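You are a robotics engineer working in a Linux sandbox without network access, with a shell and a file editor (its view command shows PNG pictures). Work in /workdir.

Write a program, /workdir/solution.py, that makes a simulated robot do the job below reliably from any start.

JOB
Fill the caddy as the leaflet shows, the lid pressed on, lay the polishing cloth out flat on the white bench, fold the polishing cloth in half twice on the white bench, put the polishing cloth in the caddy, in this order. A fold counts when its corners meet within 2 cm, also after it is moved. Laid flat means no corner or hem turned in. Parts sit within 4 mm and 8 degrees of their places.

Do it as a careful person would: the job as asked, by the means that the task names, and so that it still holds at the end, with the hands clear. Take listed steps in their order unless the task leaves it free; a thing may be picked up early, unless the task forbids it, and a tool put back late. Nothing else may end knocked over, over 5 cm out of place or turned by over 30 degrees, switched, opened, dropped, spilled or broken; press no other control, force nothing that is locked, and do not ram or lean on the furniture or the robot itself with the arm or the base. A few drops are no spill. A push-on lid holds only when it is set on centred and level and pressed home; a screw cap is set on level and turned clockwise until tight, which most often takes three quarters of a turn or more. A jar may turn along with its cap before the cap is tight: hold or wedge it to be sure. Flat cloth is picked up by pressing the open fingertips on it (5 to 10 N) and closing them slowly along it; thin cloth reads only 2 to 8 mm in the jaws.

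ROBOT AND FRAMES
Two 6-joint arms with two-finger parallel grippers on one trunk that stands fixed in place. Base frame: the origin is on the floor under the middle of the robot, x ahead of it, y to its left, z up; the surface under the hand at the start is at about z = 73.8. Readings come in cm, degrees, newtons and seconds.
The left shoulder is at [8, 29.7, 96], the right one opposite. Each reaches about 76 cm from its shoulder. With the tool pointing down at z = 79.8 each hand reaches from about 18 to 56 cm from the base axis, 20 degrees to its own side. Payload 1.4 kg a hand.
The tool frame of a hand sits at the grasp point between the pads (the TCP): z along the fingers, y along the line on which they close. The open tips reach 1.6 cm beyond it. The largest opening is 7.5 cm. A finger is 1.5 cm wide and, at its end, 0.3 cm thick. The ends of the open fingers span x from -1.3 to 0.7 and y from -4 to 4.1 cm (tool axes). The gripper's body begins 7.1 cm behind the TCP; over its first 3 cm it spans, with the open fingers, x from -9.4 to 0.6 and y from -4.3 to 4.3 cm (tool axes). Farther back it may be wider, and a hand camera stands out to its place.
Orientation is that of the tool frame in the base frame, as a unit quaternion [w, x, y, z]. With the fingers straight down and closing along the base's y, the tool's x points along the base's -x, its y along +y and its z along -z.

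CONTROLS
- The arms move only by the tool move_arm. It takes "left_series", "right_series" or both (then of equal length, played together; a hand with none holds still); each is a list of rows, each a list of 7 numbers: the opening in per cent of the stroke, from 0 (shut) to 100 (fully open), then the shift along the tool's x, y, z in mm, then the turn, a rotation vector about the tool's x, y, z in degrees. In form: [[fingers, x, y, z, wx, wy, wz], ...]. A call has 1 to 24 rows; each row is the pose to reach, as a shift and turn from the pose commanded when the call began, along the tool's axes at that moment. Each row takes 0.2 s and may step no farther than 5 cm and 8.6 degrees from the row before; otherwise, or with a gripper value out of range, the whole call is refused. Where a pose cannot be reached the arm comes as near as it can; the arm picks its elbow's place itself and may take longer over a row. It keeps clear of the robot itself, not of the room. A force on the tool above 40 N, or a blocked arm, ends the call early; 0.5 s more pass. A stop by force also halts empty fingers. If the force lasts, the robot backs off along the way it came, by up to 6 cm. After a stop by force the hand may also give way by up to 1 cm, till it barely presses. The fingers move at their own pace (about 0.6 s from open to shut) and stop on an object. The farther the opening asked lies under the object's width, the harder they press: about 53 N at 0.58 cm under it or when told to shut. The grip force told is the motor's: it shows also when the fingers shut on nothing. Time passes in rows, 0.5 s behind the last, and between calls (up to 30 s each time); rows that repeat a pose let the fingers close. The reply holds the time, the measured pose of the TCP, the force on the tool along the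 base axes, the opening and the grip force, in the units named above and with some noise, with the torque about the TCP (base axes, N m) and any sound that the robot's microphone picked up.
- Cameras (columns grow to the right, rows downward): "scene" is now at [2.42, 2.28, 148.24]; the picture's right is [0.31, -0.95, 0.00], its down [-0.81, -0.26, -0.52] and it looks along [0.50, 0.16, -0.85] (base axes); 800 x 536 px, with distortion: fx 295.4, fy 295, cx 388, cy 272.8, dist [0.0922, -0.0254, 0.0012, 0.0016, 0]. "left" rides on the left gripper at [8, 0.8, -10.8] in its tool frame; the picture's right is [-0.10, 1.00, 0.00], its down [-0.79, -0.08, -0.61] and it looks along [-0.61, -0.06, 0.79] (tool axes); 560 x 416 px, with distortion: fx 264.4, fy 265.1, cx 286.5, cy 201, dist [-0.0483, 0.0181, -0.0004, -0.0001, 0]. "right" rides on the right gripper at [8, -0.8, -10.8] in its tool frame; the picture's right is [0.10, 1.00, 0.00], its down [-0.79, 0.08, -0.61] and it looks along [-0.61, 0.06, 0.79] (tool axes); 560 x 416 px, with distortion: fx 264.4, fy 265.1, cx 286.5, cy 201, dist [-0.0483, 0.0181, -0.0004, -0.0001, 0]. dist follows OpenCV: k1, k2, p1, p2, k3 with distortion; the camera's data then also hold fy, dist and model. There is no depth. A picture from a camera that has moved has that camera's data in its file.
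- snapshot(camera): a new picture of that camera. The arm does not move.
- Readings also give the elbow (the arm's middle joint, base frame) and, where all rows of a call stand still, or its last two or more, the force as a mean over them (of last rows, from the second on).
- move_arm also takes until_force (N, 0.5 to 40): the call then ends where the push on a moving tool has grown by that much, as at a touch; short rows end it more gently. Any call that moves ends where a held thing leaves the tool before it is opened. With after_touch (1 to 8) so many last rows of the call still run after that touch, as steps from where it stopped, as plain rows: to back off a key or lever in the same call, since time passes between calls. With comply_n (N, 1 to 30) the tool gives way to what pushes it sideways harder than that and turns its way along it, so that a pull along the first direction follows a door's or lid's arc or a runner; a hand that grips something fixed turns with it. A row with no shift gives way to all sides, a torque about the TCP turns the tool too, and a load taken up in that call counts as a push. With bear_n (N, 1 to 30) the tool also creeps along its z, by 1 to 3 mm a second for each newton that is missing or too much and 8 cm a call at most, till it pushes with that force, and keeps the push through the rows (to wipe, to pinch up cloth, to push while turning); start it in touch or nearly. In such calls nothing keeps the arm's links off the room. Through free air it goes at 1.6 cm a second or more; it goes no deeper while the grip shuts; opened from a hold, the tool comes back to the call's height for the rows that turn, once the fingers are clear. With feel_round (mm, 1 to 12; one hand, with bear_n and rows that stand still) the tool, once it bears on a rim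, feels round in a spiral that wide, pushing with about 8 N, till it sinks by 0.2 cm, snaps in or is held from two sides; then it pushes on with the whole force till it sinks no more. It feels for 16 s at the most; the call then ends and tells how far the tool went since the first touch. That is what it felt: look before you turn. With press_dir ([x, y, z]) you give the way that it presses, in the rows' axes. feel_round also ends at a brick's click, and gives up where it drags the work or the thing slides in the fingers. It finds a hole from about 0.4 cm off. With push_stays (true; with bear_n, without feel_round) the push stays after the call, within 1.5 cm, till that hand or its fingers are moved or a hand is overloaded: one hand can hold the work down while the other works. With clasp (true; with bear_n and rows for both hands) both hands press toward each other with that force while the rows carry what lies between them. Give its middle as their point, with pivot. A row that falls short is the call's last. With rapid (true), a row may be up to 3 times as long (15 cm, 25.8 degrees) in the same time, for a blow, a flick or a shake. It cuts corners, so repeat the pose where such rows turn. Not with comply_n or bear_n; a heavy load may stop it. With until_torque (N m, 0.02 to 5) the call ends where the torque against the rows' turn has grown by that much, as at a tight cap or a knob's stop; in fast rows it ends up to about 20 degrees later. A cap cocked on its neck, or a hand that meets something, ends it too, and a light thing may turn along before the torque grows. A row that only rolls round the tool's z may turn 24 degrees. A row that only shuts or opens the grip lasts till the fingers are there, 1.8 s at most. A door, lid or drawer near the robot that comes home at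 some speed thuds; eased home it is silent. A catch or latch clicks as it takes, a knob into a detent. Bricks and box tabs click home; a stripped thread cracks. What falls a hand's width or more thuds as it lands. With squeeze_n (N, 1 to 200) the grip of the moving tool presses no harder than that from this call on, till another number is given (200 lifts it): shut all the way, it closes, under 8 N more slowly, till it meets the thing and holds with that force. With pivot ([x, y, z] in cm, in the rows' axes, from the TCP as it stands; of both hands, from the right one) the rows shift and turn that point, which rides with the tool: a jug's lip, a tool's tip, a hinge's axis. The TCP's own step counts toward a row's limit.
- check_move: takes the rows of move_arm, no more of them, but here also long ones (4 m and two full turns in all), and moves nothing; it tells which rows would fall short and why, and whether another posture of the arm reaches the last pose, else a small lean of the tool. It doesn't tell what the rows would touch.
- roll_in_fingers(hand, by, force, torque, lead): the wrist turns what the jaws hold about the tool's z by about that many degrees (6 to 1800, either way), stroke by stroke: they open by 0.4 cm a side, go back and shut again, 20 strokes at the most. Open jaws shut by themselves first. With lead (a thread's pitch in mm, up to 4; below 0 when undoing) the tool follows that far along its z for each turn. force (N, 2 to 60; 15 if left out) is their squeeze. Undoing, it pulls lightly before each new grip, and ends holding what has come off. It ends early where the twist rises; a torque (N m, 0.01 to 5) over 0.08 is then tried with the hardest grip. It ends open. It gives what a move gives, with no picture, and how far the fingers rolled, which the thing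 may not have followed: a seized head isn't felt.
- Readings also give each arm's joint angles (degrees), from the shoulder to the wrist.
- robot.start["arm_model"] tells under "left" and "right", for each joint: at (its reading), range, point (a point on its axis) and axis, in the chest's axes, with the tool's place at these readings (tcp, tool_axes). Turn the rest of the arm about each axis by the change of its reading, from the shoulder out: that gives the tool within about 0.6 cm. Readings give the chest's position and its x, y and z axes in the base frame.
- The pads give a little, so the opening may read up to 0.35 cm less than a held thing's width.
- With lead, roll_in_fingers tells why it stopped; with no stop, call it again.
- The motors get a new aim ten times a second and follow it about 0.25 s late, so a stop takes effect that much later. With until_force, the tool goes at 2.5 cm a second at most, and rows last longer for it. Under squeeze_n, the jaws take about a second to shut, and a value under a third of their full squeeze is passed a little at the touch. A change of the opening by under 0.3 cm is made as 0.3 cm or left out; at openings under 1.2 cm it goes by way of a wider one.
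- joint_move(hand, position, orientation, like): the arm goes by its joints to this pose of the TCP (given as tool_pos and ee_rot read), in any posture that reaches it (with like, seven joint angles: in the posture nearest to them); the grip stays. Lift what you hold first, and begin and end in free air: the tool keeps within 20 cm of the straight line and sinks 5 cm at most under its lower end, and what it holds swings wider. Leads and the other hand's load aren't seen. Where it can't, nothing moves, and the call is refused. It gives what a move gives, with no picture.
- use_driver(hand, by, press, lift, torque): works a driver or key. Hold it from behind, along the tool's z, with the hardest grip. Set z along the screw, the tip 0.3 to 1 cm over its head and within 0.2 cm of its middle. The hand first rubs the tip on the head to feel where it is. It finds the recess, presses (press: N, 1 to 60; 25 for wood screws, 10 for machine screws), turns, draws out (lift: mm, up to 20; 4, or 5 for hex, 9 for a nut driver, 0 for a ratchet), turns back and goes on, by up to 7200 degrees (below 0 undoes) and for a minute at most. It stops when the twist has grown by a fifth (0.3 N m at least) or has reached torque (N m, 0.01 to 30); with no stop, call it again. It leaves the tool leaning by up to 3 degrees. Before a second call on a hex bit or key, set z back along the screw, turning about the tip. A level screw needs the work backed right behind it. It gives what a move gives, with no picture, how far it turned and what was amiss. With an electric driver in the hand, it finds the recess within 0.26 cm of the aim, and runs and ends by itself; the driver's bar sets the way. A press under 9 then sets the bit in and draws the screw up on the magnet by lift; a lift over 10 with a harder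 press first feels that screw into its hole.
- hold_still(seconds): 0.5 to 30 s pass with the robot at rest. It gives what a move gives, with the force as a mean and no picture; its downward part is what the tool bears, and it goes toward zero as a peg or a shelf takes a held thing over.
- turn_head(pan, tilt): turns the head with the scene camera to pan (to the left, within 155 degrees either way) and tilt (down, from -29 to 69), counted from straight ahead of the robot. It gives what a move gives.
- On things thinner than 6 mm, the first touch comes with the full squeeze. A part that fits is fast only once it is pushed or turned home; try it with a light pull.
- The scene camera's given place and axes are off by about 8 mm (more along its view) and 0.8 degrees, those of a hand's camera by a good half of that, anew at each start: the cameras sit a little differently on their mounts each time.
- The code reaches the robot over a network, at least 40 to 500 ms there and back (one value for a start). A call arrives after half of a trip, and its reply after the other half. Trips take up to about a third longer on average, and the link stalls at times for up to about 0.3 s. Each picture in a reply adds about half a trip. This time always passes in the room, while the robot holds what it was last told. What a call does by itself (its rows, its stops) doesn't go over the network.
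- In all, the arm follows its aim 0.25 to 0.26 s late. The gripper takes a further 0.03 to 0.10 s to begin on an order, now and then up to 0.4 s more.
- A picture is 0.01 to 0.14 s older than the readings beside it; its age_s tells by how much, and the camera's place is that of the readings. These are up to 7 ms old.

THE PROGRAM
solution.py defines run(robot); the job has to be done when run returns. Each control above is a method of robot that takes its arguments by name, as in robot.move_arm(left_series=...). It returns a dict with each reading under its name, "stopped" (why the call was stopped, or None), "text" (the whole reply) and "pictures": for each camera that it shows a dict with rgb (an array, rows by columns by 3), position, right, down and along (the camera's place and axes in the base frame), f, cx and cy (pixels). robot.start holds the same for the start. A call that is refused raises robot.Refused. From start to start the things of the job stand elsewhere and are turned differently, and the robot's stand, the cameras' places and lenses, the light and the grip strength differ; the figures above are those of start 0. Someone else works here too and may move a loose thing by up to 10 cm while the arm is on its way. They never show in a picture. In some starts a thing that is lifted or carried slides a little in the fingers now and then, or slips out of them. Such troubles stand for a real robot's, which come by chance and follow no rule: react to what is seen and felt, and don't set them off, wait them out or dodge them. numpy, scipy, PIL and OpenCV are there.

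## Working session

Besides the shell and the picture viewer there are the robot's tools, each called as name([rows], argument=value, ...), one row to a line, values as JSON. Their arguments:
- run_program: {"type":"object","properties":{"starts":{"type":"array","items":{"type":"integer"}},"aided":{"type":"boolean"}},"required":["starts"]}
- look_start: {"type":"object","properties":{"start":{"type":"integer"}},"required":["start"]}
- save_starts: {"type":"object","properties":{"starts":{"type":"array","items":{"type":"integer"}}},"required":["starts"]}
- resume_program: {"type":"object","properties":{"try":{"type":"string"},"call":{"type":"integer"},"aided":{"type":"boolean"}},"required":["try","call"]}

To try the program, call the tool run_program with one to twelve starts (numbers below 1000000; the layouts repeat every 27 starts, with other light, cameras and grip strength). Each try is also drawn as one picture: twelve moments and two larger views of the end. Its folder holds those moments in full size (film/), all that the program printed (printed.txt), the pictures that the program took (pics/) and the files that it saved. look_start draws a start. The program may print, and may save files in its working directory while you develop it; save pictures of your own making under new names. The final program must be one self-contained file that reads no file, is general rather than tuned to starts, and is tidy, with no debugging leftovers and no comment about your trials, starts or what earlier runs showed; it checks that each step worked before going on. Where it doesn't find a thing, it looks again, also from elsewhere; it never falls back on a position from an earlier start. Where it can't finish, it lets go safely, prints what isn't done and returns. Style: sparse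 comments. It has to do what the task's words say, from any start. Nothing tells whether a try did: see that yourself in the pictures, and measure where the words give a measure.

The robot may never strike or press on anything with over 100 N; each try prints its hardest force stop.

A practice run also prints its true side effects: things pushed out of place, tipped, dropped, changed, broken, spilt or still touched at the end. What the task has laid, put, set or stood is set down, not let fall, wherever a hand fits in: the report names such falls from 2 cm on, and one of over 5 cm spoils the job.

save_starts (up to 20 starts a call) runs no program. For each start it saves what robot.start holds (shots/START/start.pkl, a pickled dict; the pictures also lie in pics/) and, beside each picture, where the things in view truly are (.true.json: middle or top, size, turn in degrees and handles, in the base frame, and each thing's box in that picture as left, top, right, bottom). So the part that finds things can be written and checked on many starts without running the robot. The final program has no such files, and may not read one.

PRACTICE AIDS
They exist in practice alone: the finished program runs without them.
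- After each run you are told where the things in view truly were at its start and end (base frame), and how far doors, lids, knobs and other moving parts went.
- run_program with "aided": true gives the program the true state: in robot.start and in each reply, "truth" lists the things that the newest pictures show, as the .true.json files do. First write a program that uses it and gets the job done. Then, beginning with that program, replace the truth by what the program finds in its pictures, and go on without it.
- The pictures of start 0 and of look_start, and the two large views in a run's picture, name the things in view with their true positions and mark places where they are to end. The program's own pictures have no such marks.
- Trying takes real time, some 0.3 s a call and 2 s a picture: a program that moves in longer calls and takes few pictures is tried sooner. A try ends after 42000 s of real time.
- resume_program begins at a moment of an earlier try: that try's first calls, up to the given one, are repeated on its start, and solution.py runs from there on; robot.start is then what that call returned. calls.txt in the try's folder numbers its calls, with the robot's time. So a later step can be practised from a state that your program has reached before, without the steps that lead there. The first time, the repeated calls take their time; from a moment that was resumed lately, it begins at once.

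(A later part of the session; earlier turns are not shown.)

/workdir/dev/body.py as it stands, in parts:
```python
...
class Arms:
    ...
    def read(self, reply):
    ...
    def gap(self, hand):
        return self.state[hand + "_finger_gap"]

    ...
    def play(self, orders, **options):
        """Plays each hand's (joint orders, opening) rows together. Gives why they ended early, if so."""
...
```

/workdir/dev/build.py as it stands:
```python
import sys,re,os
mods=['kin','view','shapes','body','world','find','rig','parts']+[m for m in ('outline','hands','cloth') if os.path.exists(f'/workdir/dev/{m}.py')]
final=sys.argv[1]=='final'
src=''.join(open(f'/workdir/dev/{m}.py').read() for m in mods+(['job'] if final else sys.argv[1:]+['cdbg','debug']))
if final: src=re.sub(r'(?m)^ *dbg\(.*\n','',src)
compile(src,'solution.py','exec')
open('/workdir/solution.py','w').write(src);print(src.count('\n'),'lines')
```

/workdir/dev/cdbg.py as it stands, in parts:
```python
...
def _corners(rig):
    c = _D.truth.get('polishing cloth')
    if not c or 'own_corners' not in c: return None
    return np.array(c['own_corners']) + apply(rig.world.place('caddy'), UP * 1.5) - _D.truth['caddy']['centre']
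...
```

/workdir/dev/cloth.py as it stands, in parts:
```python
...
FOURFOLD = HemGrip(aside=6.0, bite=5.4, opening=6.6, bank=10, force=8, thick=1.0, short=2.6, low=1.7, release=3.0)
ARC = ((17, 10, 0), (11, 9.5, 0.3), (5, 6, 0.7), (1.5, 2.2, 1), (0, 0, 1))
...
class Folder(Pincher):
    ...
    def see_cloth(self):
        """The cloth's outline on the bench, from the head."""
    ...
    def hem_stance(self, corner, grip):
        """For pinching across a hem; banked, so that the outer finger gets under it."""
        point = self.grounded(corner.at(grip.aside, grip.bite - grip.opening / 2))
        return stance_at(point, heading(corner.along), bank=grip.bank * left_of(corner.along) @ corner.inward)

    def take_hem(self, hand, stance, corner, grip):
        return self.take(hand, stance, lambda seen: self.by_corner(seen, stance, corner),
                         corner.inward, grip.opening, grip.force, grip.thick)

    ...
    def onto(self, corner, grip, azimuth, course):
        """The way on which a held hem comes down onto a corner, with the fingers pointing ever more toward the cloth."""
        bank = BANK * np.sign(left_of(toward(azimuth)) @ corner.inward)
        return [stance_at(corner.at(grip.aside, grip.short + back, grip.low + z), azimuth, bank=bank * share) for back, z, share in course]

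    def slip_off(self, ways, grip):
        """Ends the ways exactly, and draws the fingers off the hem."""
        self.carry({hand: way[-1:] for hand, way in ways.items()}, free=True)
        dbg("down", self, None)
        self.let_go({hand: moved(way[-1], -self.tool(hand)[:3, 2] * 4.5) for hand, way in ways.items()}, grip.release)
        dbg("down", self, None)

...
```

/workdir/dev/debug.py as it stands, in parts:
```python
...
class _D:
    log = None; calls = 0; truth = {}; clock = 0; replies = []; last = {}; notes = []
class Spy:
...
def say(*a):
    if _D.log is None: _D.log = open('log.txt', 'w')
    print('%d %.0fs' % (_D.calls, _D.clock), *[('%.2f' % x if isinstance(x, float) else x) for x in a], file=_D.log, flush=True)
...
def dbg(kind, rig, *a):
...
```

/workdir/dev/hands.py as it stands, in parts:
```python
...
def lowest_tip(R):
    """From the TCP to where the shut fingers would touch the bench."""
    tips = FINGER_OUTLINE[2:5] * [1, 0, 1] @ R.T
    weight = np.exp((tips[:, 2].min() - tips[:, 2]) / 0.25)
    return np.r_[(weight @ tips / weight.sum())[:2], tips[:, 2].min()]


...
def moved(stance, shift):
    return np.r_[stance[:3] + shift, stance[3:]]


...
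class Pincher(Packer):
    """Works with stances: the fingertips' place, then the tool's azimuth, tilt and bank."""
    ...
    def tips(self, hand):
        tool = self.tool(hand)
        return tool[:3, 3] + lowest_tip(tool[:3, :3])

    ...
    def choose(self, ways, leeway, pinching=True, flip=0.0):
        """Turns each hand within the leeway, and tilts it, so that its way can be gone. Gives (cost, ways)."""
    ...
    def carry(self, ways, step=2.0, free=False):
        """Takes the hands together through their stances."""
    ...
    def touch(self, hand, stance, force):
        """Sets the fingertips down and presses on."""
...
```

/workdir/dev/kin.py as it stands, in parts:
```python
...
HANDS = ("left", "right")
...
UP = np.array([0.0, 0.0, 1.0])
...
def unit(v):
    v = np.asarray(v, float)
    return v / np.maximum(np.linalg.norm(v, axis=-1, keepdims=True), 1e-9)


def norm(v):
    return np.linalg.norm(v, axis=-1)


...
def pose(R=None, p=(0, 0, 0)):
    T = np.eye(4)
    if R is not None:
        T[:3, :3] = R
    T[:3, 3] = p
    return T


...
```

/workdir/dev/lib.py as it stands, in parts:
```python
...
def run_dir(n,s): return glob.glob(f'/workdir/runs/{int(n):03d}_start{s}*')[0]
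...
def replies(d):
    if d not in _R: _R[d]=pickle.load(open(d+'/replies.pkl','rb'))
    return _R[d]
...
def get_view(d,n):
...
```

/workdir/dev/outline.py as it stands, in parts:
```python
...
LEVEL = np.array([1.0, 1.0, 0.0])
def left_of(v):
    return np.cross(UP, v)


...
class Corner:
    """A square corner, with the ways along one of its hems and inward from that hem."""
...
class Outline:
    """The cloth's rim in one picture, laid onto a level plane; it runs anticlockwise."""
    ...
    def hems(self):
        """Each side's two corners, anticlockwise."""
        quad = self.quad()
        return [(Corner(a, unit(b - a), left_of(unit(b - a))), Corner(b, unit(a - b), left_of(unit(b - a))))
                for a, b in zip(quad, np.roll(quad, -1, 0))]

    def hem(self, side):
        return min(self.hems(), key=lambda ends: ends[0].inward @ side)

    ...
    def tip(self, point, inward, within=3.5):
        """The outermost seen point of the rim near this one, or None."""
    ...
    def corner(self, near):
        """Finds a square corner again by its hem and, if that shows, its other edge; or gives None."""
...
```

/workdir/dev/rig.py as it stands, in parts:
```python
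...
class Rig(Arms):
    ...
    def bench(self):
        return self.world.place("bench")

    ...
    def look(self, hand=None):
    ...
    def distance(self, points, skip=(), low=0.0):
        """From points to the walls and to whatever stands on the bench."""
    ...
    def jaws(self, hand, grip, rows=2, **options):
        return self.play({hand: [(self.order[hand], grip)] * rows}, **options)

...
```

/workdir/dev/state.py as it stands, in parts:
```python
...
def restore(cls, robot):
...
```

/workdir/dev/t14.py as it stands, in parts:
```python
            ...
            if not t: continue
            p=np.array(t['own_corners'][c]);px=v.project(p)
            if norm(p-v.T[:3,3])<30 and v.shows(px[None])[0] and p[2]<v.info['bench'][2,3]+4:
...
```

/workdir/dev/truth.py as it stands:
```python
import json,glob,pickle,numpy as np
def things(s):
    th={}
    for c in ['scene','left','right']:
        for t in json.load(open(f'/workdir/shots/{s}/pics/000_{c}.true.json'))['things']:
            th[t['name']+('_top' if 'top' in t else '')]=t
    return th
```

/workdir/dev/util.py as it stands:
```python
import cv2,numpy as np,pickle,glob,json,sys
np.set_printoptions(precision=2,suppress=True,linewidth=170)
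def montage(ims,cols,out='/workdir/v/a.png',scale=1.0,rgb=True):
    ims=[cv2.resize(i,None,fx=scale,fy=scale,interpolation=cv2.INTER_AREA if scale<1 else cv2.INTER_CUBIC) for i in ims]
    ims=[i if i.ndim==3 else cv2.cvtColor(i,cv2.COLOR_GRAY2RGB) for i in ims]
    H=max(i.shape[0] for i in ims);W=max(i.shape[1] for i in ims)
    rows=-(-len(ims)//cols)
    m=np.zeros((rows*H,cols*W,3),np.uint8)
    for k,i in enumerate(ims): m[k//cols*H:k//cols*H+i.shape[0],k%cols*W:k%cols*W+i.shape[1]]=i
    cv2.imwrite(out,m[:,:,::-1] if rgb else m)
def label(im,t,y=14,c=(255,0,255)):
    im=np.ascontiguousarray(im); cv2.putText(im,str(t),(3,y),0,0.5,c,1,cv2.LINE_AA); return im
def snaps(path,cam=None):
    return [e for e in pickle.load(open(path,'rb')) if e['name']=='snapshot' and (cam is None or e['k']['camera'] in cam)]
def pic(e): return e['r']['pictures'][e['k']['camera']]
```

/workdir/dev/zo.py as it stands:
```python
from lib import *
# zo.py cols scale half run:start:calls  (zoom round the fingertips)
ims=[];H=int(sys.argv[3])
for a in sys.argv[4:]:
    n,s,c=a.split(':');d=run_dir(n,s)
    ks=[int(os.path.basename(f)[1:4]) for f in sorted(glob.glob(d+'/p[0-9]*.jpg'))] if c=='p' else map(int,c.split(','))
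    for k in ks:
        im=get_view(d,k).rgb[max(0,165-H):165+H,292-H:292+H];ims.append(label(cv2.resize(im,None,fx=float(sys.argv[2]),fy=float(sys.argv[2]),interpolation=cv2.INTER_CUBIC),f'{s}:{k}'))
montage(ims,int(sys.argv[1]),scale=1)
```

View /workdir/v/a.png

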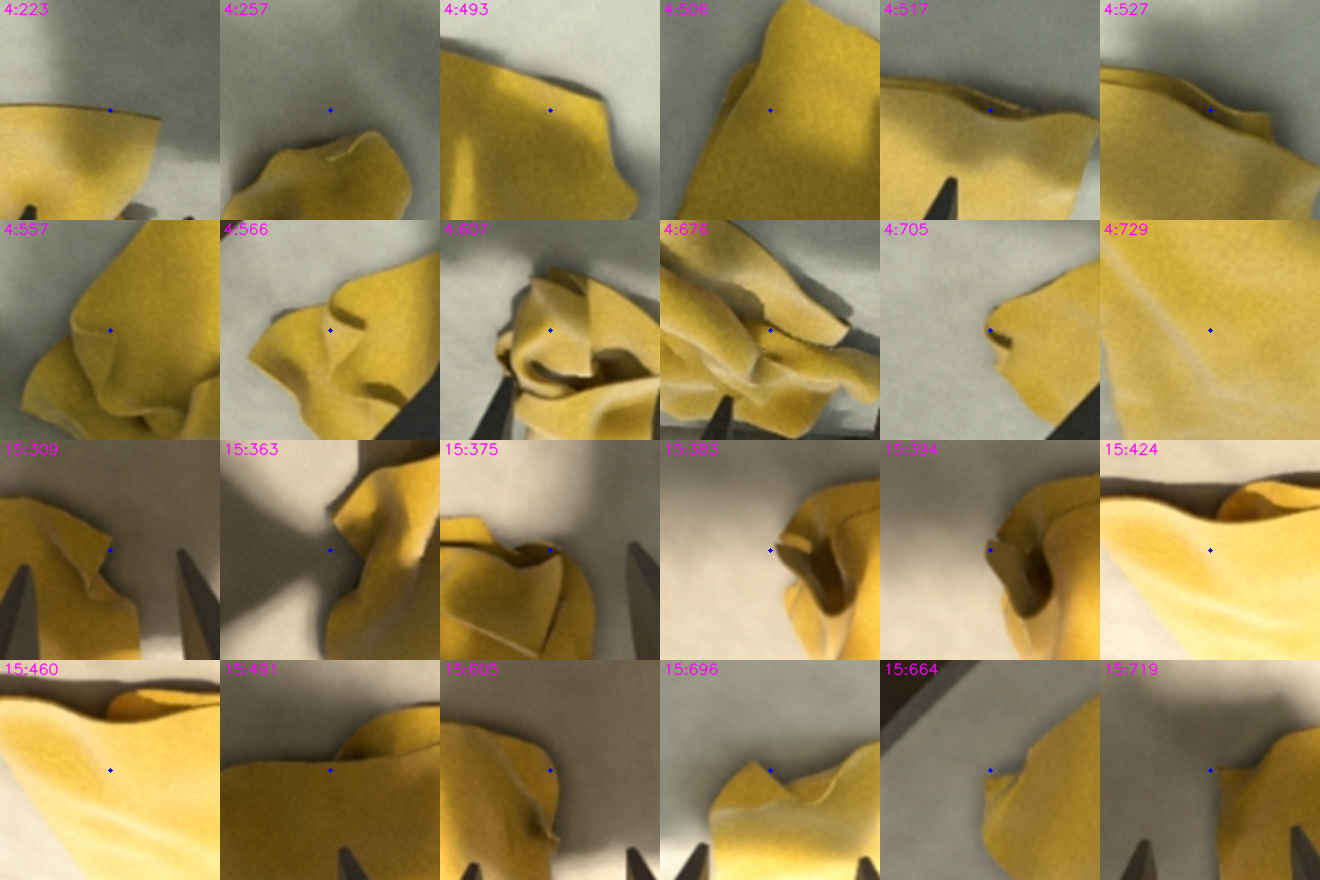

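```bash
cd /workdir && cat dev/mkstate.py; cut -c1-150 dev/state.py | head -20; cat > dev/e5.py <<'E'

def _fmt(v): return '[' + ' '.join('%.1f' % x for x in v) + ']'
def gf(rig, h): return '%.2f/%.1f' % (rig.gap(h), rig.state[h + '_finger_force'])
def pinch(self, hand, stance, force, lead):
    self.touch(hand, stance, force)
    g = self.grip[hand]
    self.play({hand: [(self.order[hand], x) for x in list(np.linspace(g, _D.shut, 8)[1:]) + [_D.shut]]}, squeeze_n=200)
    a = gf(self, hand)
    self.carry({hand: [moved(stance, UP * 2 + lead)]}, 1.0)
    say('  pinch', _D.shut, a, gf(self, hand)); return True
Pincher.pinch = pinch
def shot(rig, hand):
    v = rig.look(hand); cv2.imwrite('p%03d.jpg' % _D.calls, v.rgb[:, :, ::-1]); return _corners(rig)
def trial(rig, corner, grip, tag):
    best = (np.inf,)
    for hand in HANDS:
        start = rig.hem_stance(corner, grip)
        way = [start, moved(start, corner.inward * 3 + UP * 6)] + rig.onto(corner, grip, start[3], ARC[3:])
        cost, ways = rig.choose({hand: way}, 16, flip=0.5)
        best = min(best, (cost, ways, hand), key=lambda p: p[0])
    _, ways, hand = best; way = ways[hand]; A = np.array([corner.along, corner.inward, UP])
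    P0 = _corners(rig); near = _D.near = getattr(_D, 'near', None) or sorted(range(4), key=lambda k: P0[k, 2])
    s = rig.take_hem(hand, way[0], corner, grip); way += s - way[0]
    rig.carry({hand: way[1:2]}, 1.5, free=True); P1 = shot(rig, hand); t = rig.tips(hand); g = gf(rig, hand)
    rig.carry({hand: way[2:]}, 1.2, free=True); shot(rig, hand)
    rig.jaws(hand, grip.release); shot(rig, hand)
    rig.slip_off(ways, grip); P2 = shot(rig, hand)
    say('TRIAL', tag, hand[0], 't%d b%d' % (way[0, 4], way[-1, 5]), g, 'dz', _fmt(P1[near, 2] - t[2]), 'moved', *[_fmt((A @ (P2[k] - P0[k]))[:2]) for k in near], 'z', _fmt(P2[near, 2] - rig.world.level), 'all %.1f>%.1f' % tuple(spatial.distance.pdist(P[near]).max() for P in (P0, P2)))
def dbg_down(*a): pass
def run(robot):
    rig = restore(Folder, robot)
    o = rig.see_cloth(); P = _corners(rig)
    sides = sorted([-a.inward for a, b in o.hems() if np.abs((P - a.point) @ a.inward).max() < 2.5], key=lambda s: s @ rig.bench[:3, 0])
    for g in (0.5, 0.3, 0.2, 0.1, 0.04):
        rig.jaws('right', 2.0, squeeze_n=200); rig.jaws('right', g, 3); say('empty', g, gf(rig, 'right'))
    for _D.shut in (1.3, 1.0, 0.7):
        o = rig.see_cloth(); dbg('cloth', rig, o, sides)
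        c = max(o.hem(sides[1]), key=lambda e: e.point @ sides[0])
        trial(rig, c, FOURFOLD._replace(aside=4.5, thick=9, release=4.6, low=2.2, bank=8), 'Q')
E
python dev/build.py state e5
```

```text
import sys,pickle,base64,zlib,glob,numpy as np
# mkstate run:start:stage ...  -> dev/state.py
S=[]
for a in sys.argv[1:]:
    n,s,st=a.split(':');d=glob.glob(f'/workdir/runs/{int(n):03d}_start{s}*')[0]
    S.append(pickle.load(open(f'{d}/state_{st}.pkl','rb')))
open('/workdir/dev/state.py','w').write('''

import pickle, base64, zlib
_STATES = %r
def restore(cls, robot):
    rig = cls.__new__(cls); Arms.__init__(rig, robot); q = dict(rig.q)
    s = min(pickle.loads(zlib.decompress(base64.b64decode(_STATES))), key=lambda s: sum(norm(s['q'][h] - q[h]) for h in HANDS))
    w = World.__new__(World); w.__dict__.update(s.pop('world')); rig.__dict__.update(s); rig.world = w; rig.q = w.q = q
    rig.__dict__.setdefault('stance', {}); rig.__dict__.setdefault('released', [])
    if sum(norm(s['q'][h] - q[h]) for h in HANDS) > 0.3:
        for h in HANDS: rig.synced[h] = False; rig.grip[h] = rig.gap(h); rig.sync(h)
    return rig
''' % base64.b64encode(zlib.compress(pickle.dumps(S))))


import pickle, base64, zlib
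_STATES = b'eJyUu3kglV3bNo4yy1xR5pCZyJi912WeZSpz5nkeM4fMM5GIkjkilUTsvYylpDRQSTIWKhRlTL+e+973vp7f9z7e73uuP+5VZ+e19lrHcV7nOta51h27t2BHmOSvxzZfKDpfKIM0IP
def restore(cls, robot):
    rig = cls.__new__(cls); Arms.__init__(rig, robot); q = dict(rig.q)
    s = min(pickle.loads(zlib.decompress(base64.b64decode(_STATES))), key=lambda s: sum(norm(s['q'][h] - q[h]) for h in HANDS))
    w = World.__new__(World); w.__dict__.update(s.pop('world')); rig.__dict__.update(s); rig.world = w; rig.q = w.q = q
    rig.__dict__.setdefault('stance', {}); rig.__dict__.setdefault('released', [])
    if sum(norm(s['q'][h] - q[h]) for h in HANDS) > 0.3:
        for h in HANDS: rig.synced[h] = False; rig.grip[h] = rig.gap(h); rig.sync(h)
    return rig
2604 lines
```

resume_program(try="041_start7", call=429, aided=true)

```text
start 7: the program ran to its end; ended at 793 s after 29 calls; force stops 0; side effects: wk cloth is still touched; picture: runs/047_start7/film.png
truly, at the start (base frame, cm): caddy middle [53.3, -23.3, 76.4], turned -96.0 degrees; beeswax tin middle [61.7, 17.6, 77.1], turned 18.0 degrees; round wax brush middle [64.2, 10.0, 80.4], turned 146.0 degrees; small oil flask middle [54.2, 3.0, 79.1], turned -13.0 degrees; cork block middle [45.8, 9.5, 77.3], turned -10.0 degrees; tin lid middle [53.8, 25.2, 75.5], turned -84.0 degrees; polishing cloth middle [39.6, 37.1, 77.3], its own corners [[42.9, 33.4, 75.0], [48.8, 41.9, 75.8], [41.4, 41.6, 79.3], [27.8, 36.1, 75.1]], 20% lying open; white bench top [61.0, 10.1, 75.0], turned -82.0 degrees; caddy top [49.3, -22.9, 75.5], turned -96.0 degrees; brush stand middle [56.0, -3.8, 76.1], turned -82.0 degrees
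truly, at the end (base frame, cm): caddy middle [53.3, -23.3, 76.4], turned -96.0 degrees; beeswax tin middle [64.7, -17.2, 77.7], turned -47.0 degrees; round wax brush middle [64.2, -22.4, 81.0], turned 71.0 degrees; small oil flask middle [63.9, -26.9, 79.7], turned 11.0 degrees; cork block middle [63.2, -32.2, 77.9], turned -96.0 degrees; tin lid middle [64.7, -17.2, 79.6], turned -148.0 degrees; polishing cloth middle [42.3, 18.0, 75.4], its own corners [[33.4, 15.3, 75.9], [33.1, 14.5, 75.3], [33.5, 14.5, 75.4], [33.5, 14.2, 76.6]], 26% lying open; white bench top [61.0, 10.1, 75.0], turned -82.0 degrees; caddy top [49.3, -22.9, 75.5], turned -96.0 degrees; brush stand middle [56.0, -3.8, 76.1], turned -82.0 degrees; leaflet middle [81.5, 1.6, 88.2], turned -82.0 degrees
AttributeError: type object '_D' has no attribute 'mates'. Did you mean: 'notes'?
G26 real 39s
```

```bash
cd /workdir && grep "empty\|pinch" runs/047_start7/log.txt; sed -i 's/last = {}; notes = \[\]/last = {}; notes = []; mates = {}/' dev/debug.py && python dev/build.py state e5
```

```text
5 763s empty 0.50 0.60/0.1
7 766s empty 0.30 0.36/0.0
9 768s empty 0.20 0.13/0.1
11 771s empty 0.10 0.00/38.3
13 773s empty 0.04 0.00/43.9
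22 787s   pinch 1.30 1.14/4.5 1.09/0.0
2604 lines
```

resume_program(try="041_start7", call=429, aided=true)

```text
start 7: the program ran to its end; ended at 856 s after 75 calls; force stops 0; side effects: none; picture: runs/048_start7/film.png
truly, at the start (base frame, cm): caddy middle [53.3, -23.3, 76.4], turned -96.0 degrees; beeswax tin middle [61.7, 17.6, 77.1], turned 18.0 degrees; round wax brush middle [64.2, 10.0, 80.4], turned 146.0 degrees; small oil flask middle [54.2, 3.0, 79.1], turned -13.0 degrees; cork block middle [45.8, 9.5, 77.3], turned -10.0 degrees; tin lid middle [53.8, 25.2, 75.5], turned -84.0 degrees; polishing cloth middle [39.6, 37.1, 77.3], its own corners [[42.9, 33.4, 75.0], [48.8, 41.9, 75.8], [41.4, 41.6, 79.3], [27.8, 36.1, 75.1]], 20% lying open; white bench top [61.0, 10.1, 75.0], turned -82.0 degrees; caddy top [49.3, -22.9, 75.5], turned -96.0 degrees; brush stand middle [56.0, -3.8, 76.1], turned -82.0 degrees
truly, at the end (base frame, cm): caddy middle [53.3, -23.3, 76.4], turned -96.0 degrees; beeswax tin middle [64.7, -17.2, 77.7], turned -47.0 degrees; round wax brush middle [64.2, -22.4, 81.0], turned 71.0 degrees; small oil flask middle [63.9, -26.9, 79.7], turned 11.0 degrees; cork block middle [63.2, -32.2, 77.9], turned -96.0 degrees; tin lid middle [64.7, -17.2, 79.6], turned -148.0 degrees; polishing cloth middle [42.7, 18.4, 75.5], its own corners [[34.0, 14.5, 76.1], [33.8, 14.6, 75.5], [33.9, 14.4, 75.5], [34.8, 13.3, 76.4]], 27% lying open; white bench top [61.0, 10.1, 75.0], turned -82.0 degrees; caddy top [49.3, -22.9, 75.5], turned -96.0 degrees; brush stand middle [56.0, -3.8, 76.1], turned -82.0 degrees; leaflet middle [81.5, 1.6, 88.2], turned -82.0 degrees
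G26 G25 G25 real 141s
```

```bash
cd /workdir && grep "pinch\|TRIAL\|CLOTH" runs/048_start7/log.txt | cut -c1-200; python dev/zo.py 4 1.6 105 48:7:p
```

```text
14 773s CLOTH 2 area 0.26 flaw 0.45 [-0.2  0.1  0.5  0.4] 0.60 0.40 open 0.27 [0.9 0.7 0.7 1.5] MEET [1.5 0.6] all 1.6
21 786s   pinch 1.30 1.22/10.0 1.17/5.9
32 797s TRIAL Q l t0 b50 1.17/6.1 dz [-5.0 -4.9 0.2 -4.3] moved [-0.5 1.1] [-0.7 1.0] [-0.3 -0.1] [-0.7 0.7] z [0.8 0.9 1.3 1.3] all 1.6>0.9
34 801s CLOTH 2 area 0.25 flaw 0.46 [ 0.1  0.   0.5 -0.3] 0.60 0.40 open 0.26 [1.3 0.8 0.9 1.3] MEET [0.6 0.5] all 0.9
42 815s   pinch 1.00 1.14/20.0 1.12/18.3
54 827s TRIAL Q l t0 b50 1.12/18.2 dz [-4.1 -3.9 3.2 3.2] moved [-0.1 0.4] [0.1 -0.1] [-0.4 0.7] [0.7 0.4] z [0.7 0.9 1.2 1.7] all 0.9>1.5
57 832s CLOTH 2 area 0.25 flaw 0.56 [-0.7  0.   0.7 -0.3] 0.60 0.40 open 0.26 [1.2 0.7 0.9 1.7] MEET [0.8 1.3] all 1.5
64 845s   pinch 0.70 1.07/31.5 1.07/32.1
75 856s TRIAL Q l t0 b50 1.07/31.4 dz [0.5 1.1 2.8 2.9] moved [0.1 0.5] [0.2 0.3] [0.3 -0.2] [0.5 -0.1] z [0.6 0.6 1.2 1.5] all 1.5>1.9
```

View /workdir/v/a.png

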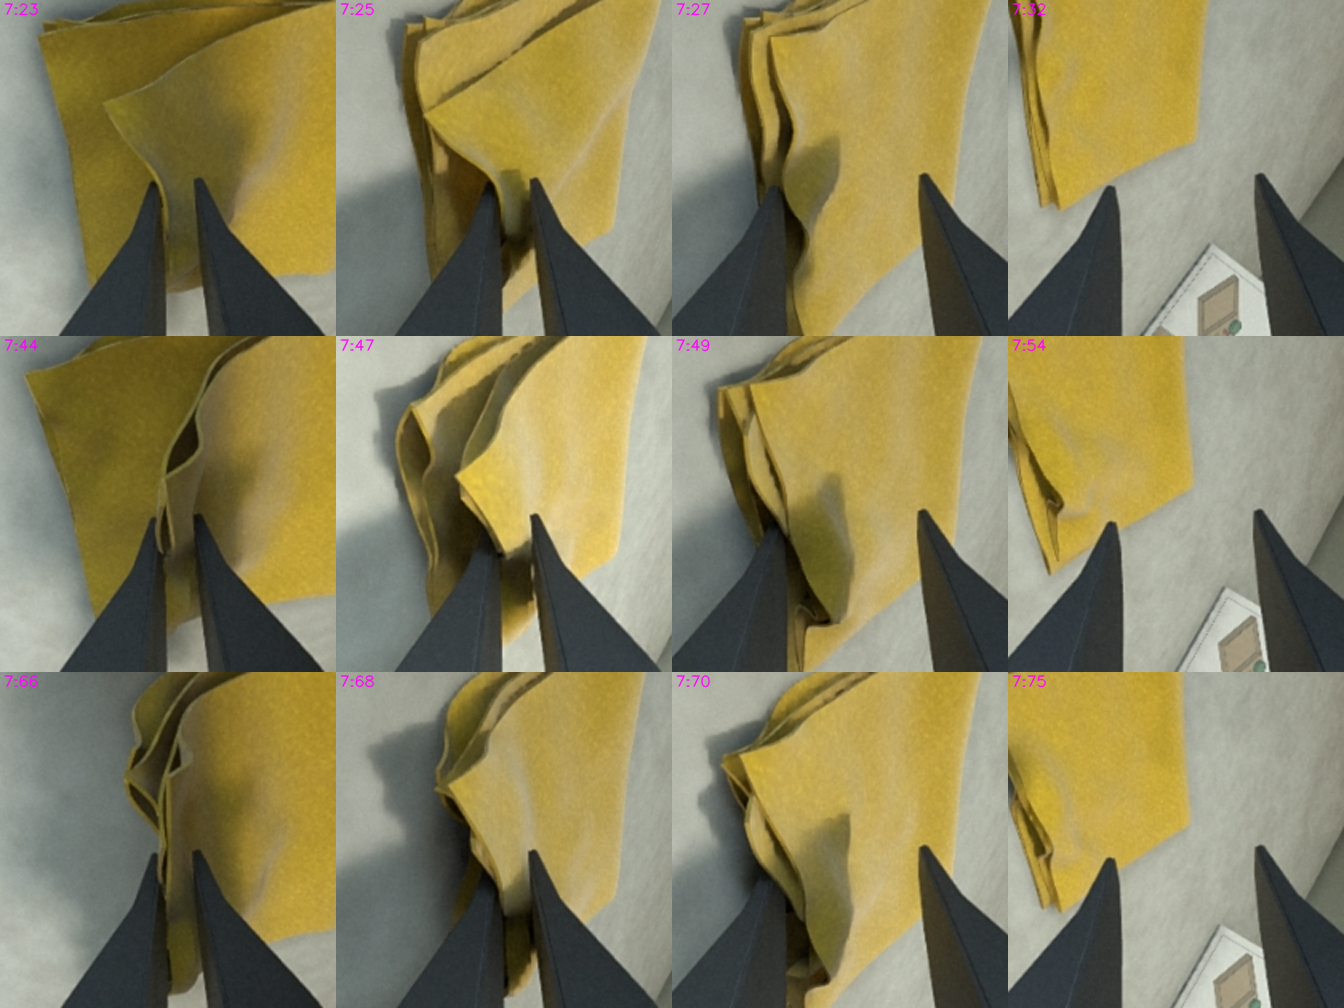

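```bash
cd /workdir && python - <<'E'
s=open('dev/e5.py').read()
s=s.replace("""    self.play({hand: [(self.order[hand], x) for x in list(np.linspace(g, _D.shut, 8)[1:]) + [_D.shut]]}, squeeze_n=200)
""","""    if _D.shut < 0: self.jaws(hand, 0.0, 2, squeeze_n=-_D.shut)
    else: self.play({hand: [(self.order[hand], x) for x in list(np.linspace(g, _D.shut, 8)[1:]) + [_D.shut]]}, squeeze_n=200)
""")
i=s.index("    for g in (0.5")
s=s[:i]+"""    for _D.shut, bite, bank in ((-7, 4.3, 8), (-7, 3.8, 9), (-12, 4.3, 8), (-12, 4.7, 8), (-7, 4.3, 12), (-12, 3.8, 12)):
        o = rig.see_cloth(); dbg('cloth', rig, o, sides)
        c = max(o.hem(sides[1]), key=lambda e: e.point @ sides[0])
        trial(rig, c, FOURFOLD._replace(aside=5.5, thick=9, release=4.6, low=2.2, bank=bank, bite=bite, opening=bite + 1.1, short=2.4), 'Q')
"""
s=s.replace("rig.carry({hand: way[2:]}, 1.2, free=True); shot(rig, hand)\n    rig.jaws(hand, grip.release); shot(rig, hand)","rig.carry({hand: way[2:]}, 1.2, free=True)")
open('dev/e5.py','w').write(s)
E
python dev/build.py state e5
```

```text
2602 lines
```

resume_program(try="041_start7", call=429, aided=true)

```text
start 7: the program ran to its end; ended at 932 s after 111 calls; force stops 0; side effects: none; picture: runs/049_start7/film.png
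truly, at the start (base frame, cm): caddy middle [53.3, -23.3, 76.4], turned -96.0 degrees; beeswax tin middle [61.7, 17.6, 77.1], turned 18.0 degrees; round wax brush middle [64.2, 10.0, 80.4], turned 146.0 degrees; small oil flask middle [54.2, 3.0, 79.1], turned -13.0 degrees; cork block middle [45.8, 9.5, 77.3], turned -10.0 degrees; tin lid middle [53.8, 25.2, 75.5], turned -84.0 degrees; polishing cloth middle [39.6, 37.1, 77.3], its own corners [[42.9, 33.4, 75.0], [48.8, 41.9, 75.8], [41.4, 41.6, 79.3], [27.8, 36.1, 75.1]], 20% lying open; white bench top [61.0, 10.1, 75.0], turned -82.0 degrees; caddy top [49.3, -22.9, 75.5], turned -96.0 degrees; brush stand middle [56.0, -3.8, 76.1], turned -82.0 degrees
truly, at the end (base frame, cm): caddy middle [53.3, -23.3, 76.4], turned -96.0 degrees; beeswax tin middle [64.7, -17.2, 77.7], turned -47.0 degrees; round wax brush middle [64.2, -22.4, 81.0], turned 71.0 degrees; small oil flask middle [63.9, -26.9, 79.7], turned 11.0 degrees; cork block middle [63.2, -32.2, 77.9], turned -96.0 degrees; tin lid middle [64.7, -17.2, 79.6], turned -148.0 degrees; polishing cloth middle [42.6, 16.7, 75.4], its own corners [[34.2, 11.7, 76.1], [34.5, 11.5, 75.8], [35.5, 10.3, 75.5], [35.0, 10.9, 76.4]], 27% lying open; white bench top [61.0, 10.1, 75.0], turned -82.0 degrees; caddy top [49.3, -22.9, 75.5], turned -96.0 degrees; brush stand middle [56.0, -3.8, 76.1], turned -82.0 degrees; leaflet middle [81.5, 1.6, 88.2], turned -82.0 degrees
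G26 G26 G26 G24 G25 G26 real 278s
```

```bash
cd /workdir && grep "pinch\|TRIAL\|corner" runs/049_start7/log.txt | cut -c1-200; python dev/zo.py 6 1.15 105 49:7:p
```

```text
6 766s   corner [-0.4 -0.6] seen-true [-0.6 -1.  -0.6]
12 776s   pinch -7 2.31/5.3 0.44/11.2
20 785s TRIAL Q l t0 b50 0.44/10.7 dz [-0.0 -0.0 -0.0 1.1] moved [0.2 1.0] [-0.2 0.9] [-0.5 0.8] [0.0 0.9] z [0.7 0.8 1.1 1.5] all 1.6>1.5
25 796s   corner [-0.3 -0.8] seen-true [-0.8 -1.  -0.6]
31 805s   pinch -7 2.03/4.4 0.44/8.7
39 814s TRIAL Q l t0 b50 0.44/8.9 dz [-0.2 0.1 0.2 1.1] moved [-0.3 1.0] [-0.3 0.8] [-0.6 1.0] [-0.4 0.9] z [0.6 0.7 1.0 1.4] all 1.5>1.6
44 824s   corner [-0.2 -0.8] seen-true [-0.8 -0.9 -0.5]
50 835s   pinch -12 0.44/14.9 0.44/14.5
58 845s TRIAL Q l t0 b50 0.44/14.7 dz [-0.8 1.9 3.4 2.1] moved [2.3 -0.6] [2.2 -1.4] [0.8 -1.7] [0.8 -0.9] z [0.8 0.8 0.9 1.3] all 1.6>2.4
62 854s   corner [-0.3 -1.5] seen-true [-0.3 -1.5 -0.8]
68 864s   pinch -12 0.65/21.4 0.44/9.4
76 874s TRIAL Q l t0 b50 0.44/9.7 dz [1.0 2.7 3.2 3.0] moved [-0.4 -1.5] [-0.0 -1.5] [0.3 -1.5] [0.4 -1.5] z [0.6 0.8 1.1 1.5] all 2.4>1.9
80 884s   corner [-0.8 -0.7] seen-true [-0.5 -1.5 -1. ]
85 893s   pinch -7 1.35/4.0 0.39/19.8
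93 903s TRIAL Q l t0 b50 0.39/19.5 dz [-0.8 1.1 1.4 1.6] moved [-0.4 -0.2] [0.2 -0.4] [0.3 -0.4] [0.3 -0.4] z [0.5 0.4 1.1 1.3] all 1.9>1.8
97 913s   corner [-0.8 -0.6] seen-true [-0.4 -1.4 -1. ]
103 922s   pinch -12 0.60/18.3 0.36/13.9
111 932s TRIAL Q l t0 b50 0.36/13.8 dz [-4.3 1.4 1.3 1.6] moved [-0.2 -0.1] [0.5 -0.5] [0.4 -0.3] [0.4 -0.3] z [0.9 0.6 1.2 1.5] all 1.8>2.0
```

View /workdir/v/a.png

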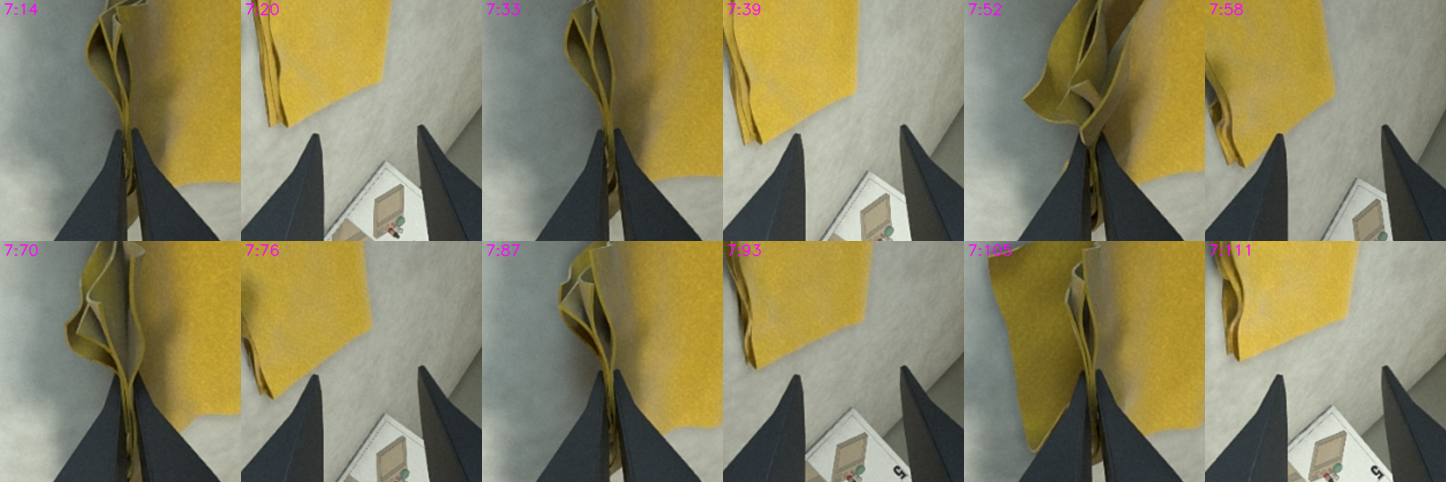

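```bash
cd /workdir && python - <<'E'
s=open('dev/e5.py').read()
i=s.index("def pinch");j=s.index("Pincher.pinch")
s=s[:i]+'''def pinch(self, hand, stance, force, lead):
    self.touch(hand, stance, force); out = []; A = np.array([unit(lead), UP])
    def see(): shot(self, hand); out.append(gf(self, hand) + _fmt(A @ (self.tips(hand) - stance[:3])))
    see()
    for g in _D.shut:
        self.play({hand: [(self.order[hand], x) for x in np.linspace(self.grip[hand], g, 4)[1:]]}, squeeze_n=200); see()
    self.carry({hand: [moved(stance, UP * 1 + lead / 2)]}, 1.0); see()
    self.jaws(hand, 0.0, 2, squeeze_n=7); see()
    self.carry({hand: [moved(stance, UP * 2 + lead)]}, 1.0)
    say('  pinch', *out, gf(self, hand)); return True
'''+s[j:]
s=s.replace("((-7, 4.3, 8), (-7, 3.8, 9), (-12, 4.3, 8), (-12, 4.7, 8), (-7, 4.3, 12), (-12, 3.8, 12))","(((3.4, 2.3), 4.3, 8), ((2.6, 1.6), 3.3, 10), ((3, 1.8), 4.3, 8))")
open('dev/e5.py','w').write(s)
E
python dev/build.py state e5
```

```text
2604 lines
```

resume_program(try="041_start7", call=429, aided=true)

```text
start 7: the program ran to its end; ended at 851 s after 79 calls; force stops 0; side effects: none; picture: runs/050_start7/film.png
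truly, at the start (base frame, cm): caddy middle [53.3, -23.3, 76.4], turned -96.0 degrees; beeswax tin middle [61.7, 17.6, 77.1], turned 18.0 degrees; round wax brush middle [64.2, 10.0, 80.4], turned 146.0 degrees; small oil flask middle [54.2, 3.0, 79.1], turned -13.0 degrees; cork block middle [45.8, 9.5, 77.3], turned -10.0 degrees; tin lid middle [53.8, 25.2, 75.5], turned -84.0 degrees; polishing cloth middle [39.6, 37.1, 77.3], its own corners [[42.9, 33.4, 75.0], [48.8, 41.9, 75.8], [41.4, 41.6, 79.3], [27.8, 36.1, 75.1]], 20% lying open; white bench top [61.0, 10.1, 75.0], turned -82.0 degrees; caddy top [49.3, -22.9, 75.5], turned -96.0 degrees; brush stand middle [56.0, -3.8, 76.1], turned -82.0 degrees
truly, at the end (base frame, cm): caddy middle [53.3, -23.3, 76.4], turned -96.0 degrees; beeswax tin middle [64.7, -17.2, 77.7], turned -47.0 degrees; round wax brush middle [64.2, -22.4, 81.0], turned 71.0 degrees; small oil flask middle [63.9, -26.9, 79.7], turned 11.0 degrees; cork block middle [63.2, -32.2, 77.9], turned -96.0 degrees; tin lid middle [64.7, -17.2, 79.6], turned -148.0 degrees; polishing cloth middle [43.5, 17.6, 75.4], its own corners [[35.0, 13.3, 75.8], [35.5, 12.5, 75.4], [35.8, 12.4, 75.5], [35.9, 12.1, 76.1]], 26% lying open; white bench top [61.0, 10.1, 75.0], turned -82.0 degrees; caddy top [49.3, -22.9, 75.5], turned -96.0 degrees; brush stand middle [56.0, -3.8, 76.1], turned -82.0 degrees; leaflet middle [81.5, 1.6, 88.2], turned -82.0 degrees
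G26 G26 G25 real 157s
```

```bash
cd /workdir && grep "pinch\|TRIAL" runs/050_start7/log.txt | cut -c1-200; python dev/zo.py 7 1.15 95 50:7:p
```

```text
19 777s   pinch 5.38/0.0[0.0 -0.1] 3.38/0.0[-0.3 -0.3] 2.26/4.8[-0.3 -0.3] 2.16/0.0[0.7 0.7] 0.44/9.1[1.1 1.0] 0.44/8.3
27 787s TRIAL Q l t0 b50 0.44/8.5 dz [-0.4 -0.2 -0.1 0.9] moved [0.7 0.7] [0.3 0.5] [0.1 0.3] [0.4 0.6] z [0.7 0.7 1.0 1.4] all 1.6>1.4
45 809s   pinch 4.47/0.0[0.1 -0.1] 2.57/0.3[-0.0 -0.2] 1.43/0.9[-0.1 0.1] 1.51/0.4[1.1 0.4] 0.34/57.2[1.4 0.7] 0.47/6.4
53 818s TRIAL Q l t0 b50 0.47/6.5 dz [-0.6 -0.3 1.0 1.3] moved [0.8 0.2] [0.8 0.2] [0.2 0.1] [0.5 0.3] z [0.7 0.8 1.0 1.3] all 1.4>1.6
71 841s   pinch 5.33/0.0[-0.0 -0.1] 3.04/0.6[-0.4 -0.3] 1.69/2.6[-0.1 -0.3] 1.64/0.2[0.9 0.6] 0.47/10.2[1.1 1.1] 0.44/10.0
79 850s TRIAL Q l t0 b50 0.44/9.5 dz [-0.1 0.9 2.4 2.3] moved [0.4 -0.3] [1.0 -0.7] [0.7 -0.8] [1.0 -0.7] z [0.5 0.6 0.9 1.2] all 1.6>1.5
```

View /workdir/v/a.png

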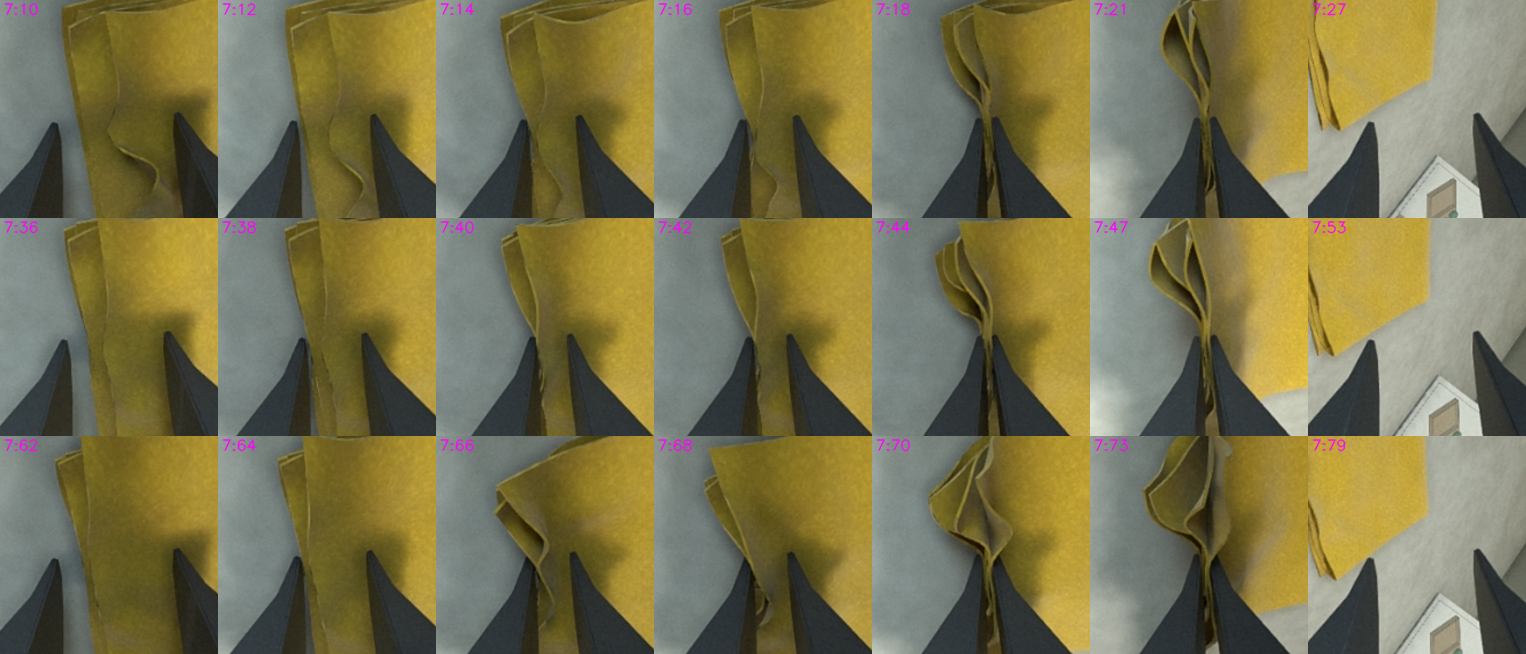

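```bash
cd /workdir && cat > dev/t15.py <<'E'
from lib import *
import re
np.set_printoptions(precision=1,suppress=True,linewidth=200)
for s in (0,4,8,10,11,14,15):
    d=run_dir(46,s);L=open(d+'/log.txt').read().splitlines();R=replies(d)
    for i,l in enumerate(L):
        if 'FOLD1' not in l: continue
        ks=[int(x.split()[0]) for x in L[:i] if ' corner ' in x][-2:];out=[]
        nxt=[x for x in L[i:] if 'CLOTH' in x][:1]
        for k in ks:
            v=get_view(d,k);P=np.array(v.truth['polishing cloth']['own_corners']);B=v.info['bench'];lv=B[2,3]
            T=v.info['tools'][v.hand];tip=T[:3,3]+lowest_tip(T[:3,:3]);o=np.argsort(P[:,2]);lo=P[o[:2]];lo=lo[np.argsort(norm(lo-tip))];up=min(P[o[2:]],key=lambda p:norm(p-tip))
            al=unit((lo[1]-lo[0])*LEVEL);inw=left_of(al)*np.sign(left_of(al)@(np.array(v.truth['polishing cloth']['centre'])-lo[0]))
            O=Outline(v,pose(B[:3,:3],np.r_[lo[0,:2],lv+.15]),(22,22),np.ones_like(v.clear));c=O.corner(Corner(np.r_[lo[0,:2],lv],al,inw))
            if c is None: out.append('none');continue
            O2=Outline(v,pose(B[:3,:3],np.r_[lo[0,:2],lv+.9]),(22,22),np.ones_like(v.clear))
            Q=np.vstack([p for p,_ in O2.rims])-c.point;Q=Q[(Q@al<3)]
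            out.append('%s tip %.1f,%.1f c %.1f'%(v.hand[0],(tip-c.point)@inw,tip[2]-lv,(Q@inw).max()))
        print(s,ks[0],l.split()[3],*out,'>',nxt and nxt[0].split()[5],re.sub(r'.*hang','',l)[:62])
E
python dev/t15.py
```

```text
0 630 v2 l tip 4.1,7.4 c 13.0 r tip 3.3,7.5 c 12.1 > 0.51  [10.2 10.3 37.4 38.4] l [0.3 -1.9 -0.5] r [-0.0 -0.1 -0.6] sp
0 679 v4 l tip -4.6,7.3 c 2.9 none > 0.46  [16.3 34.4 35.3 37.5] l [-13.2 -6.0 -0.1] r [0.7 -1.2 -0.6] s
0 791 v0 l tip 3.6,6.6 c 12.9 r tip 3.4,6.7 c 12.5 > 0.46  [9.6 11.0 36.9 37.6] l [-0.2 -0.5 -0.2] r [1.2 0.3 0.1] spans
0 831 v1 l tip 2.5,6.5 c 11.4 r tip 3.6,6.7 c 13.1 > 0.42  [10.2 12.5 35.5 38.6] l [0.1 -2.2 0.4] r [0.7 1.7 0.1] spans 
4 492 v0 l tip 5.6,6.9 c 13.7 r tip 6.6,7.0 c 15.6 > 0.50  [9.1 11.4 36.8 37.4] l [1.4 0.8 -0.1] r [-1.6 -2.9 0.6] spans
4 542 v4 l tip 23.3,7.8 c 16.2 none > 0.57  [27.0 36.0 37.4 37.7] l [-14.0 -22.0 1.1] r [-1.1 -4.1 1.3] s
8 258 v1 l tip 3.3,6.6 c 12.2 r tip 5.1,7.0 c 13.9 > 0.49  [9.5 11.1 38.1 38.7] l [0.0 -0.9 0.4] r [1.2 -1.5 -0.1] spans
8 300 v3 l tip -0.2,7.5 c 14.8 r tip 2.5,7.6 c 12.6 > 0.36  [10.0 11.0 36.4 37.9] l [-9.2 1.9 -0.1] r [1.2 -2.0 0.0] span
8 504 v4 l tip 2.9,7.6 c 11.3 r tip 4.3,7.8 c 12.9 > 0.49  [10.8 11.3 36.2 40.1] l [0.8 -2.6 0.0] r [0.9 -2.4 -0.3] span
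8 545 v2 l tip 3.5,7.5 c 12.2 r tip 3.7,7.4 c 12.8 > 0.47  [10.5 10.6 36.1 36.9] l [1.3 -0.7 0.0] r [0.0 -0.6 -0.2] span
8 586 v0 l tip 4.1,6.7 c 12.8 r tip 4.3,6.7 c 12.7 > 0.48  [10.4 10.5 36.1 38.0] l [1.5 -1.3 0.7] r [0.4 -1.2 -0.4] span
8 763 v3 l tip 4.4,7.5 c 12.8 r tip 5.7,7.6 c 14.4 > 0.50  [7.5 9.3 36.0 37.6] l [0.6 0.1 0.4] r [0.5 0.3 0.4] spans 28.
10 252 v0 l tip 4.2,6.5 c 12.9 r tip 4.9,6.8 c 13.5 > 0.47  [9.6 10.2 35.6 36.3] l [-0.6 1.9 -0.6] r [2.3 3.4 1.0] spans 
10 293 v4 l tip 23.4,7.3 c 27.7 r tip 1.3,7.7 c 15.3 > 0.46  [21.9 35.9 37.1 37.8] l [-24.1 5.7 0.4] r [28.2 -1.6 0.2] spa
10 345 v2 none none > 0.46  [20.4 24.7 36.5 36.7] l [-19.0 -7.3 1.5] r [-12.5 -14.1 0.0] 
10 479 v1 l tip 5.1,6.6 c 13.9 r tip 4.2,6.6 c 14.4 > 0.51  [9.7 11.0 37.4 38.2] l [1.1 0.3 1.6] r [0.5 0.1 0.7] spans 28
10 520 v3 l tip 4.3,7.5 c 13.0 r tip 5.6,7.7 c 14.1 > 0.51  [10.2 10.3 38.9 39.1] l [1.3 -1.0 1.1] r [0.4 -0.7 0.7] spans
10 637 v3 l tip 4.1,7.5 c 13.7 r tip 4.3,7.7 c 13.8 > 0.51  [10.4 10.7 37.2 39.4] l [1.2 -0.1 1.3] r [0.9 -0.1 0.6] spans
10 772 v3 l tip 3.8,7.5 c 10.9 r tip 4.0,7.7 c 14.4 > 0.51  [9.6 10.6 37.5 38.5] l [1.3 0.2 1.6] r [1.2 -0.9 0.5] spans 2
11 315 v2 l tip 3.3,7.5 c 11.0 r tip 4.1,7.7 c 11.3 > 0.45  [10.8 11.7 38.7 39.3] l [1.9 -4.3 0.0] r [0.9 -0.9 0.7] spans
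11 357 v1 l tip 1.9,6.5 c 10.6 r tip 3.8,7.1 c 12.7 > 0.42  [10.7 14.8 37.6 39.7] l [0.7 0.6 0.6] r [0.7 -0.5 0.0] spans 
11 491 v4 l tip 2.8,7.2 c 11.7 r tip 1.8,7.8 c 10.0 > 0.43  [12.2 12.3 36.9 38.3] l [-0.4 -0.4 0.3] r [0.4 1.2 0.0] spans
11 592 v3 l tip 4.4,7.2 c 12.6 r tip 3.0,8.0 c 11.6 > 0.50  [10.4 11.7 37.3 39.8] l [-0.4 -2.2 0.0] r [0.5 -2.7 0.5] span
11 634 v0 l tip 4.0,6.8 c 12.7 r tip 7.2,6.9 c 14.3 > 0.48  [8.8 11.6 36.9 37.9] l [-0.6 -1.7 0.1] r [0.5 -1.3 0.8] spans
14 609 v1 l tip -1.1,6.8 c 8.0 r tip 4.4,6.9 c 13.4 > 0.39  [9.9 12.0 36.5 37.1] l [2.4 -4.2 -1.7] r [-0.0 -0.5 0.5] span
14 890 v0 l tip 5.5,6.7 c 13.4 r tip 7.2,6.6 c 15.0 > 0.48  [9.5 10.4 38.0 38.4] l [1.6 2.8 3.0] r [0.8 2.8 1.7] spans 27
14 963 v4 none none > 0.41  [36.4 37.0 38.0 38.9] l [27.3 1.2 2.9] r [-28.4 0.3 0.7] span
14 1137 v3 l tip 6.9,7.7 c 15.9 r tip 7.0,7.6 c 14.0 > 0.50  [7.6 9.3 37.0 37.1] l [0.4 0.8 0.8] r [2.9 -3.2 -1.5] spans 2
15 363 v2 l tip -0.3,7.5 c 9.2 r tip 5.0,7.6 c 13.5 > 0.45  [9.7 10.3 36.6 37.9] l [-0.1 0.2 0.7] r [0.7 -0.7 0.6] spans 
15 741 v0 l tip 1.9,6.7 c 11.6 r tip 6.6,7.0 c 15.9 > 0.51  [10.5 10.6 37.0 38.1] l [1.6 -0.9 0.7] r [-1.0 -2.3 -1.2] spa
15 783 v3 l tip 0.4,7.4 c 9.7 r tip 3.0,8.0 c 13.0 > 0.47  [12.0 12.0 36.4 36.9] l [1.4 -1.3 0.0] r [-1.6 -2.1 -1.3] spa
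15 825 v1 l tip 2.3,6.6 c 11.5 r tip 4.1,7.1 c 14.4 > 0.48  [11.7 12.2 36.1 36.3] l [1.2 -0.6 0.0] r [-1.3 -3.1 -0.8] spa
15 877 v4 l tip -0.6,7.5 c 7.4 none > []  [18.7 36.5 36.8 37.0] l [0.2 -2.0 0.0] r [-13.9 -8.8 -0.8] sp
```

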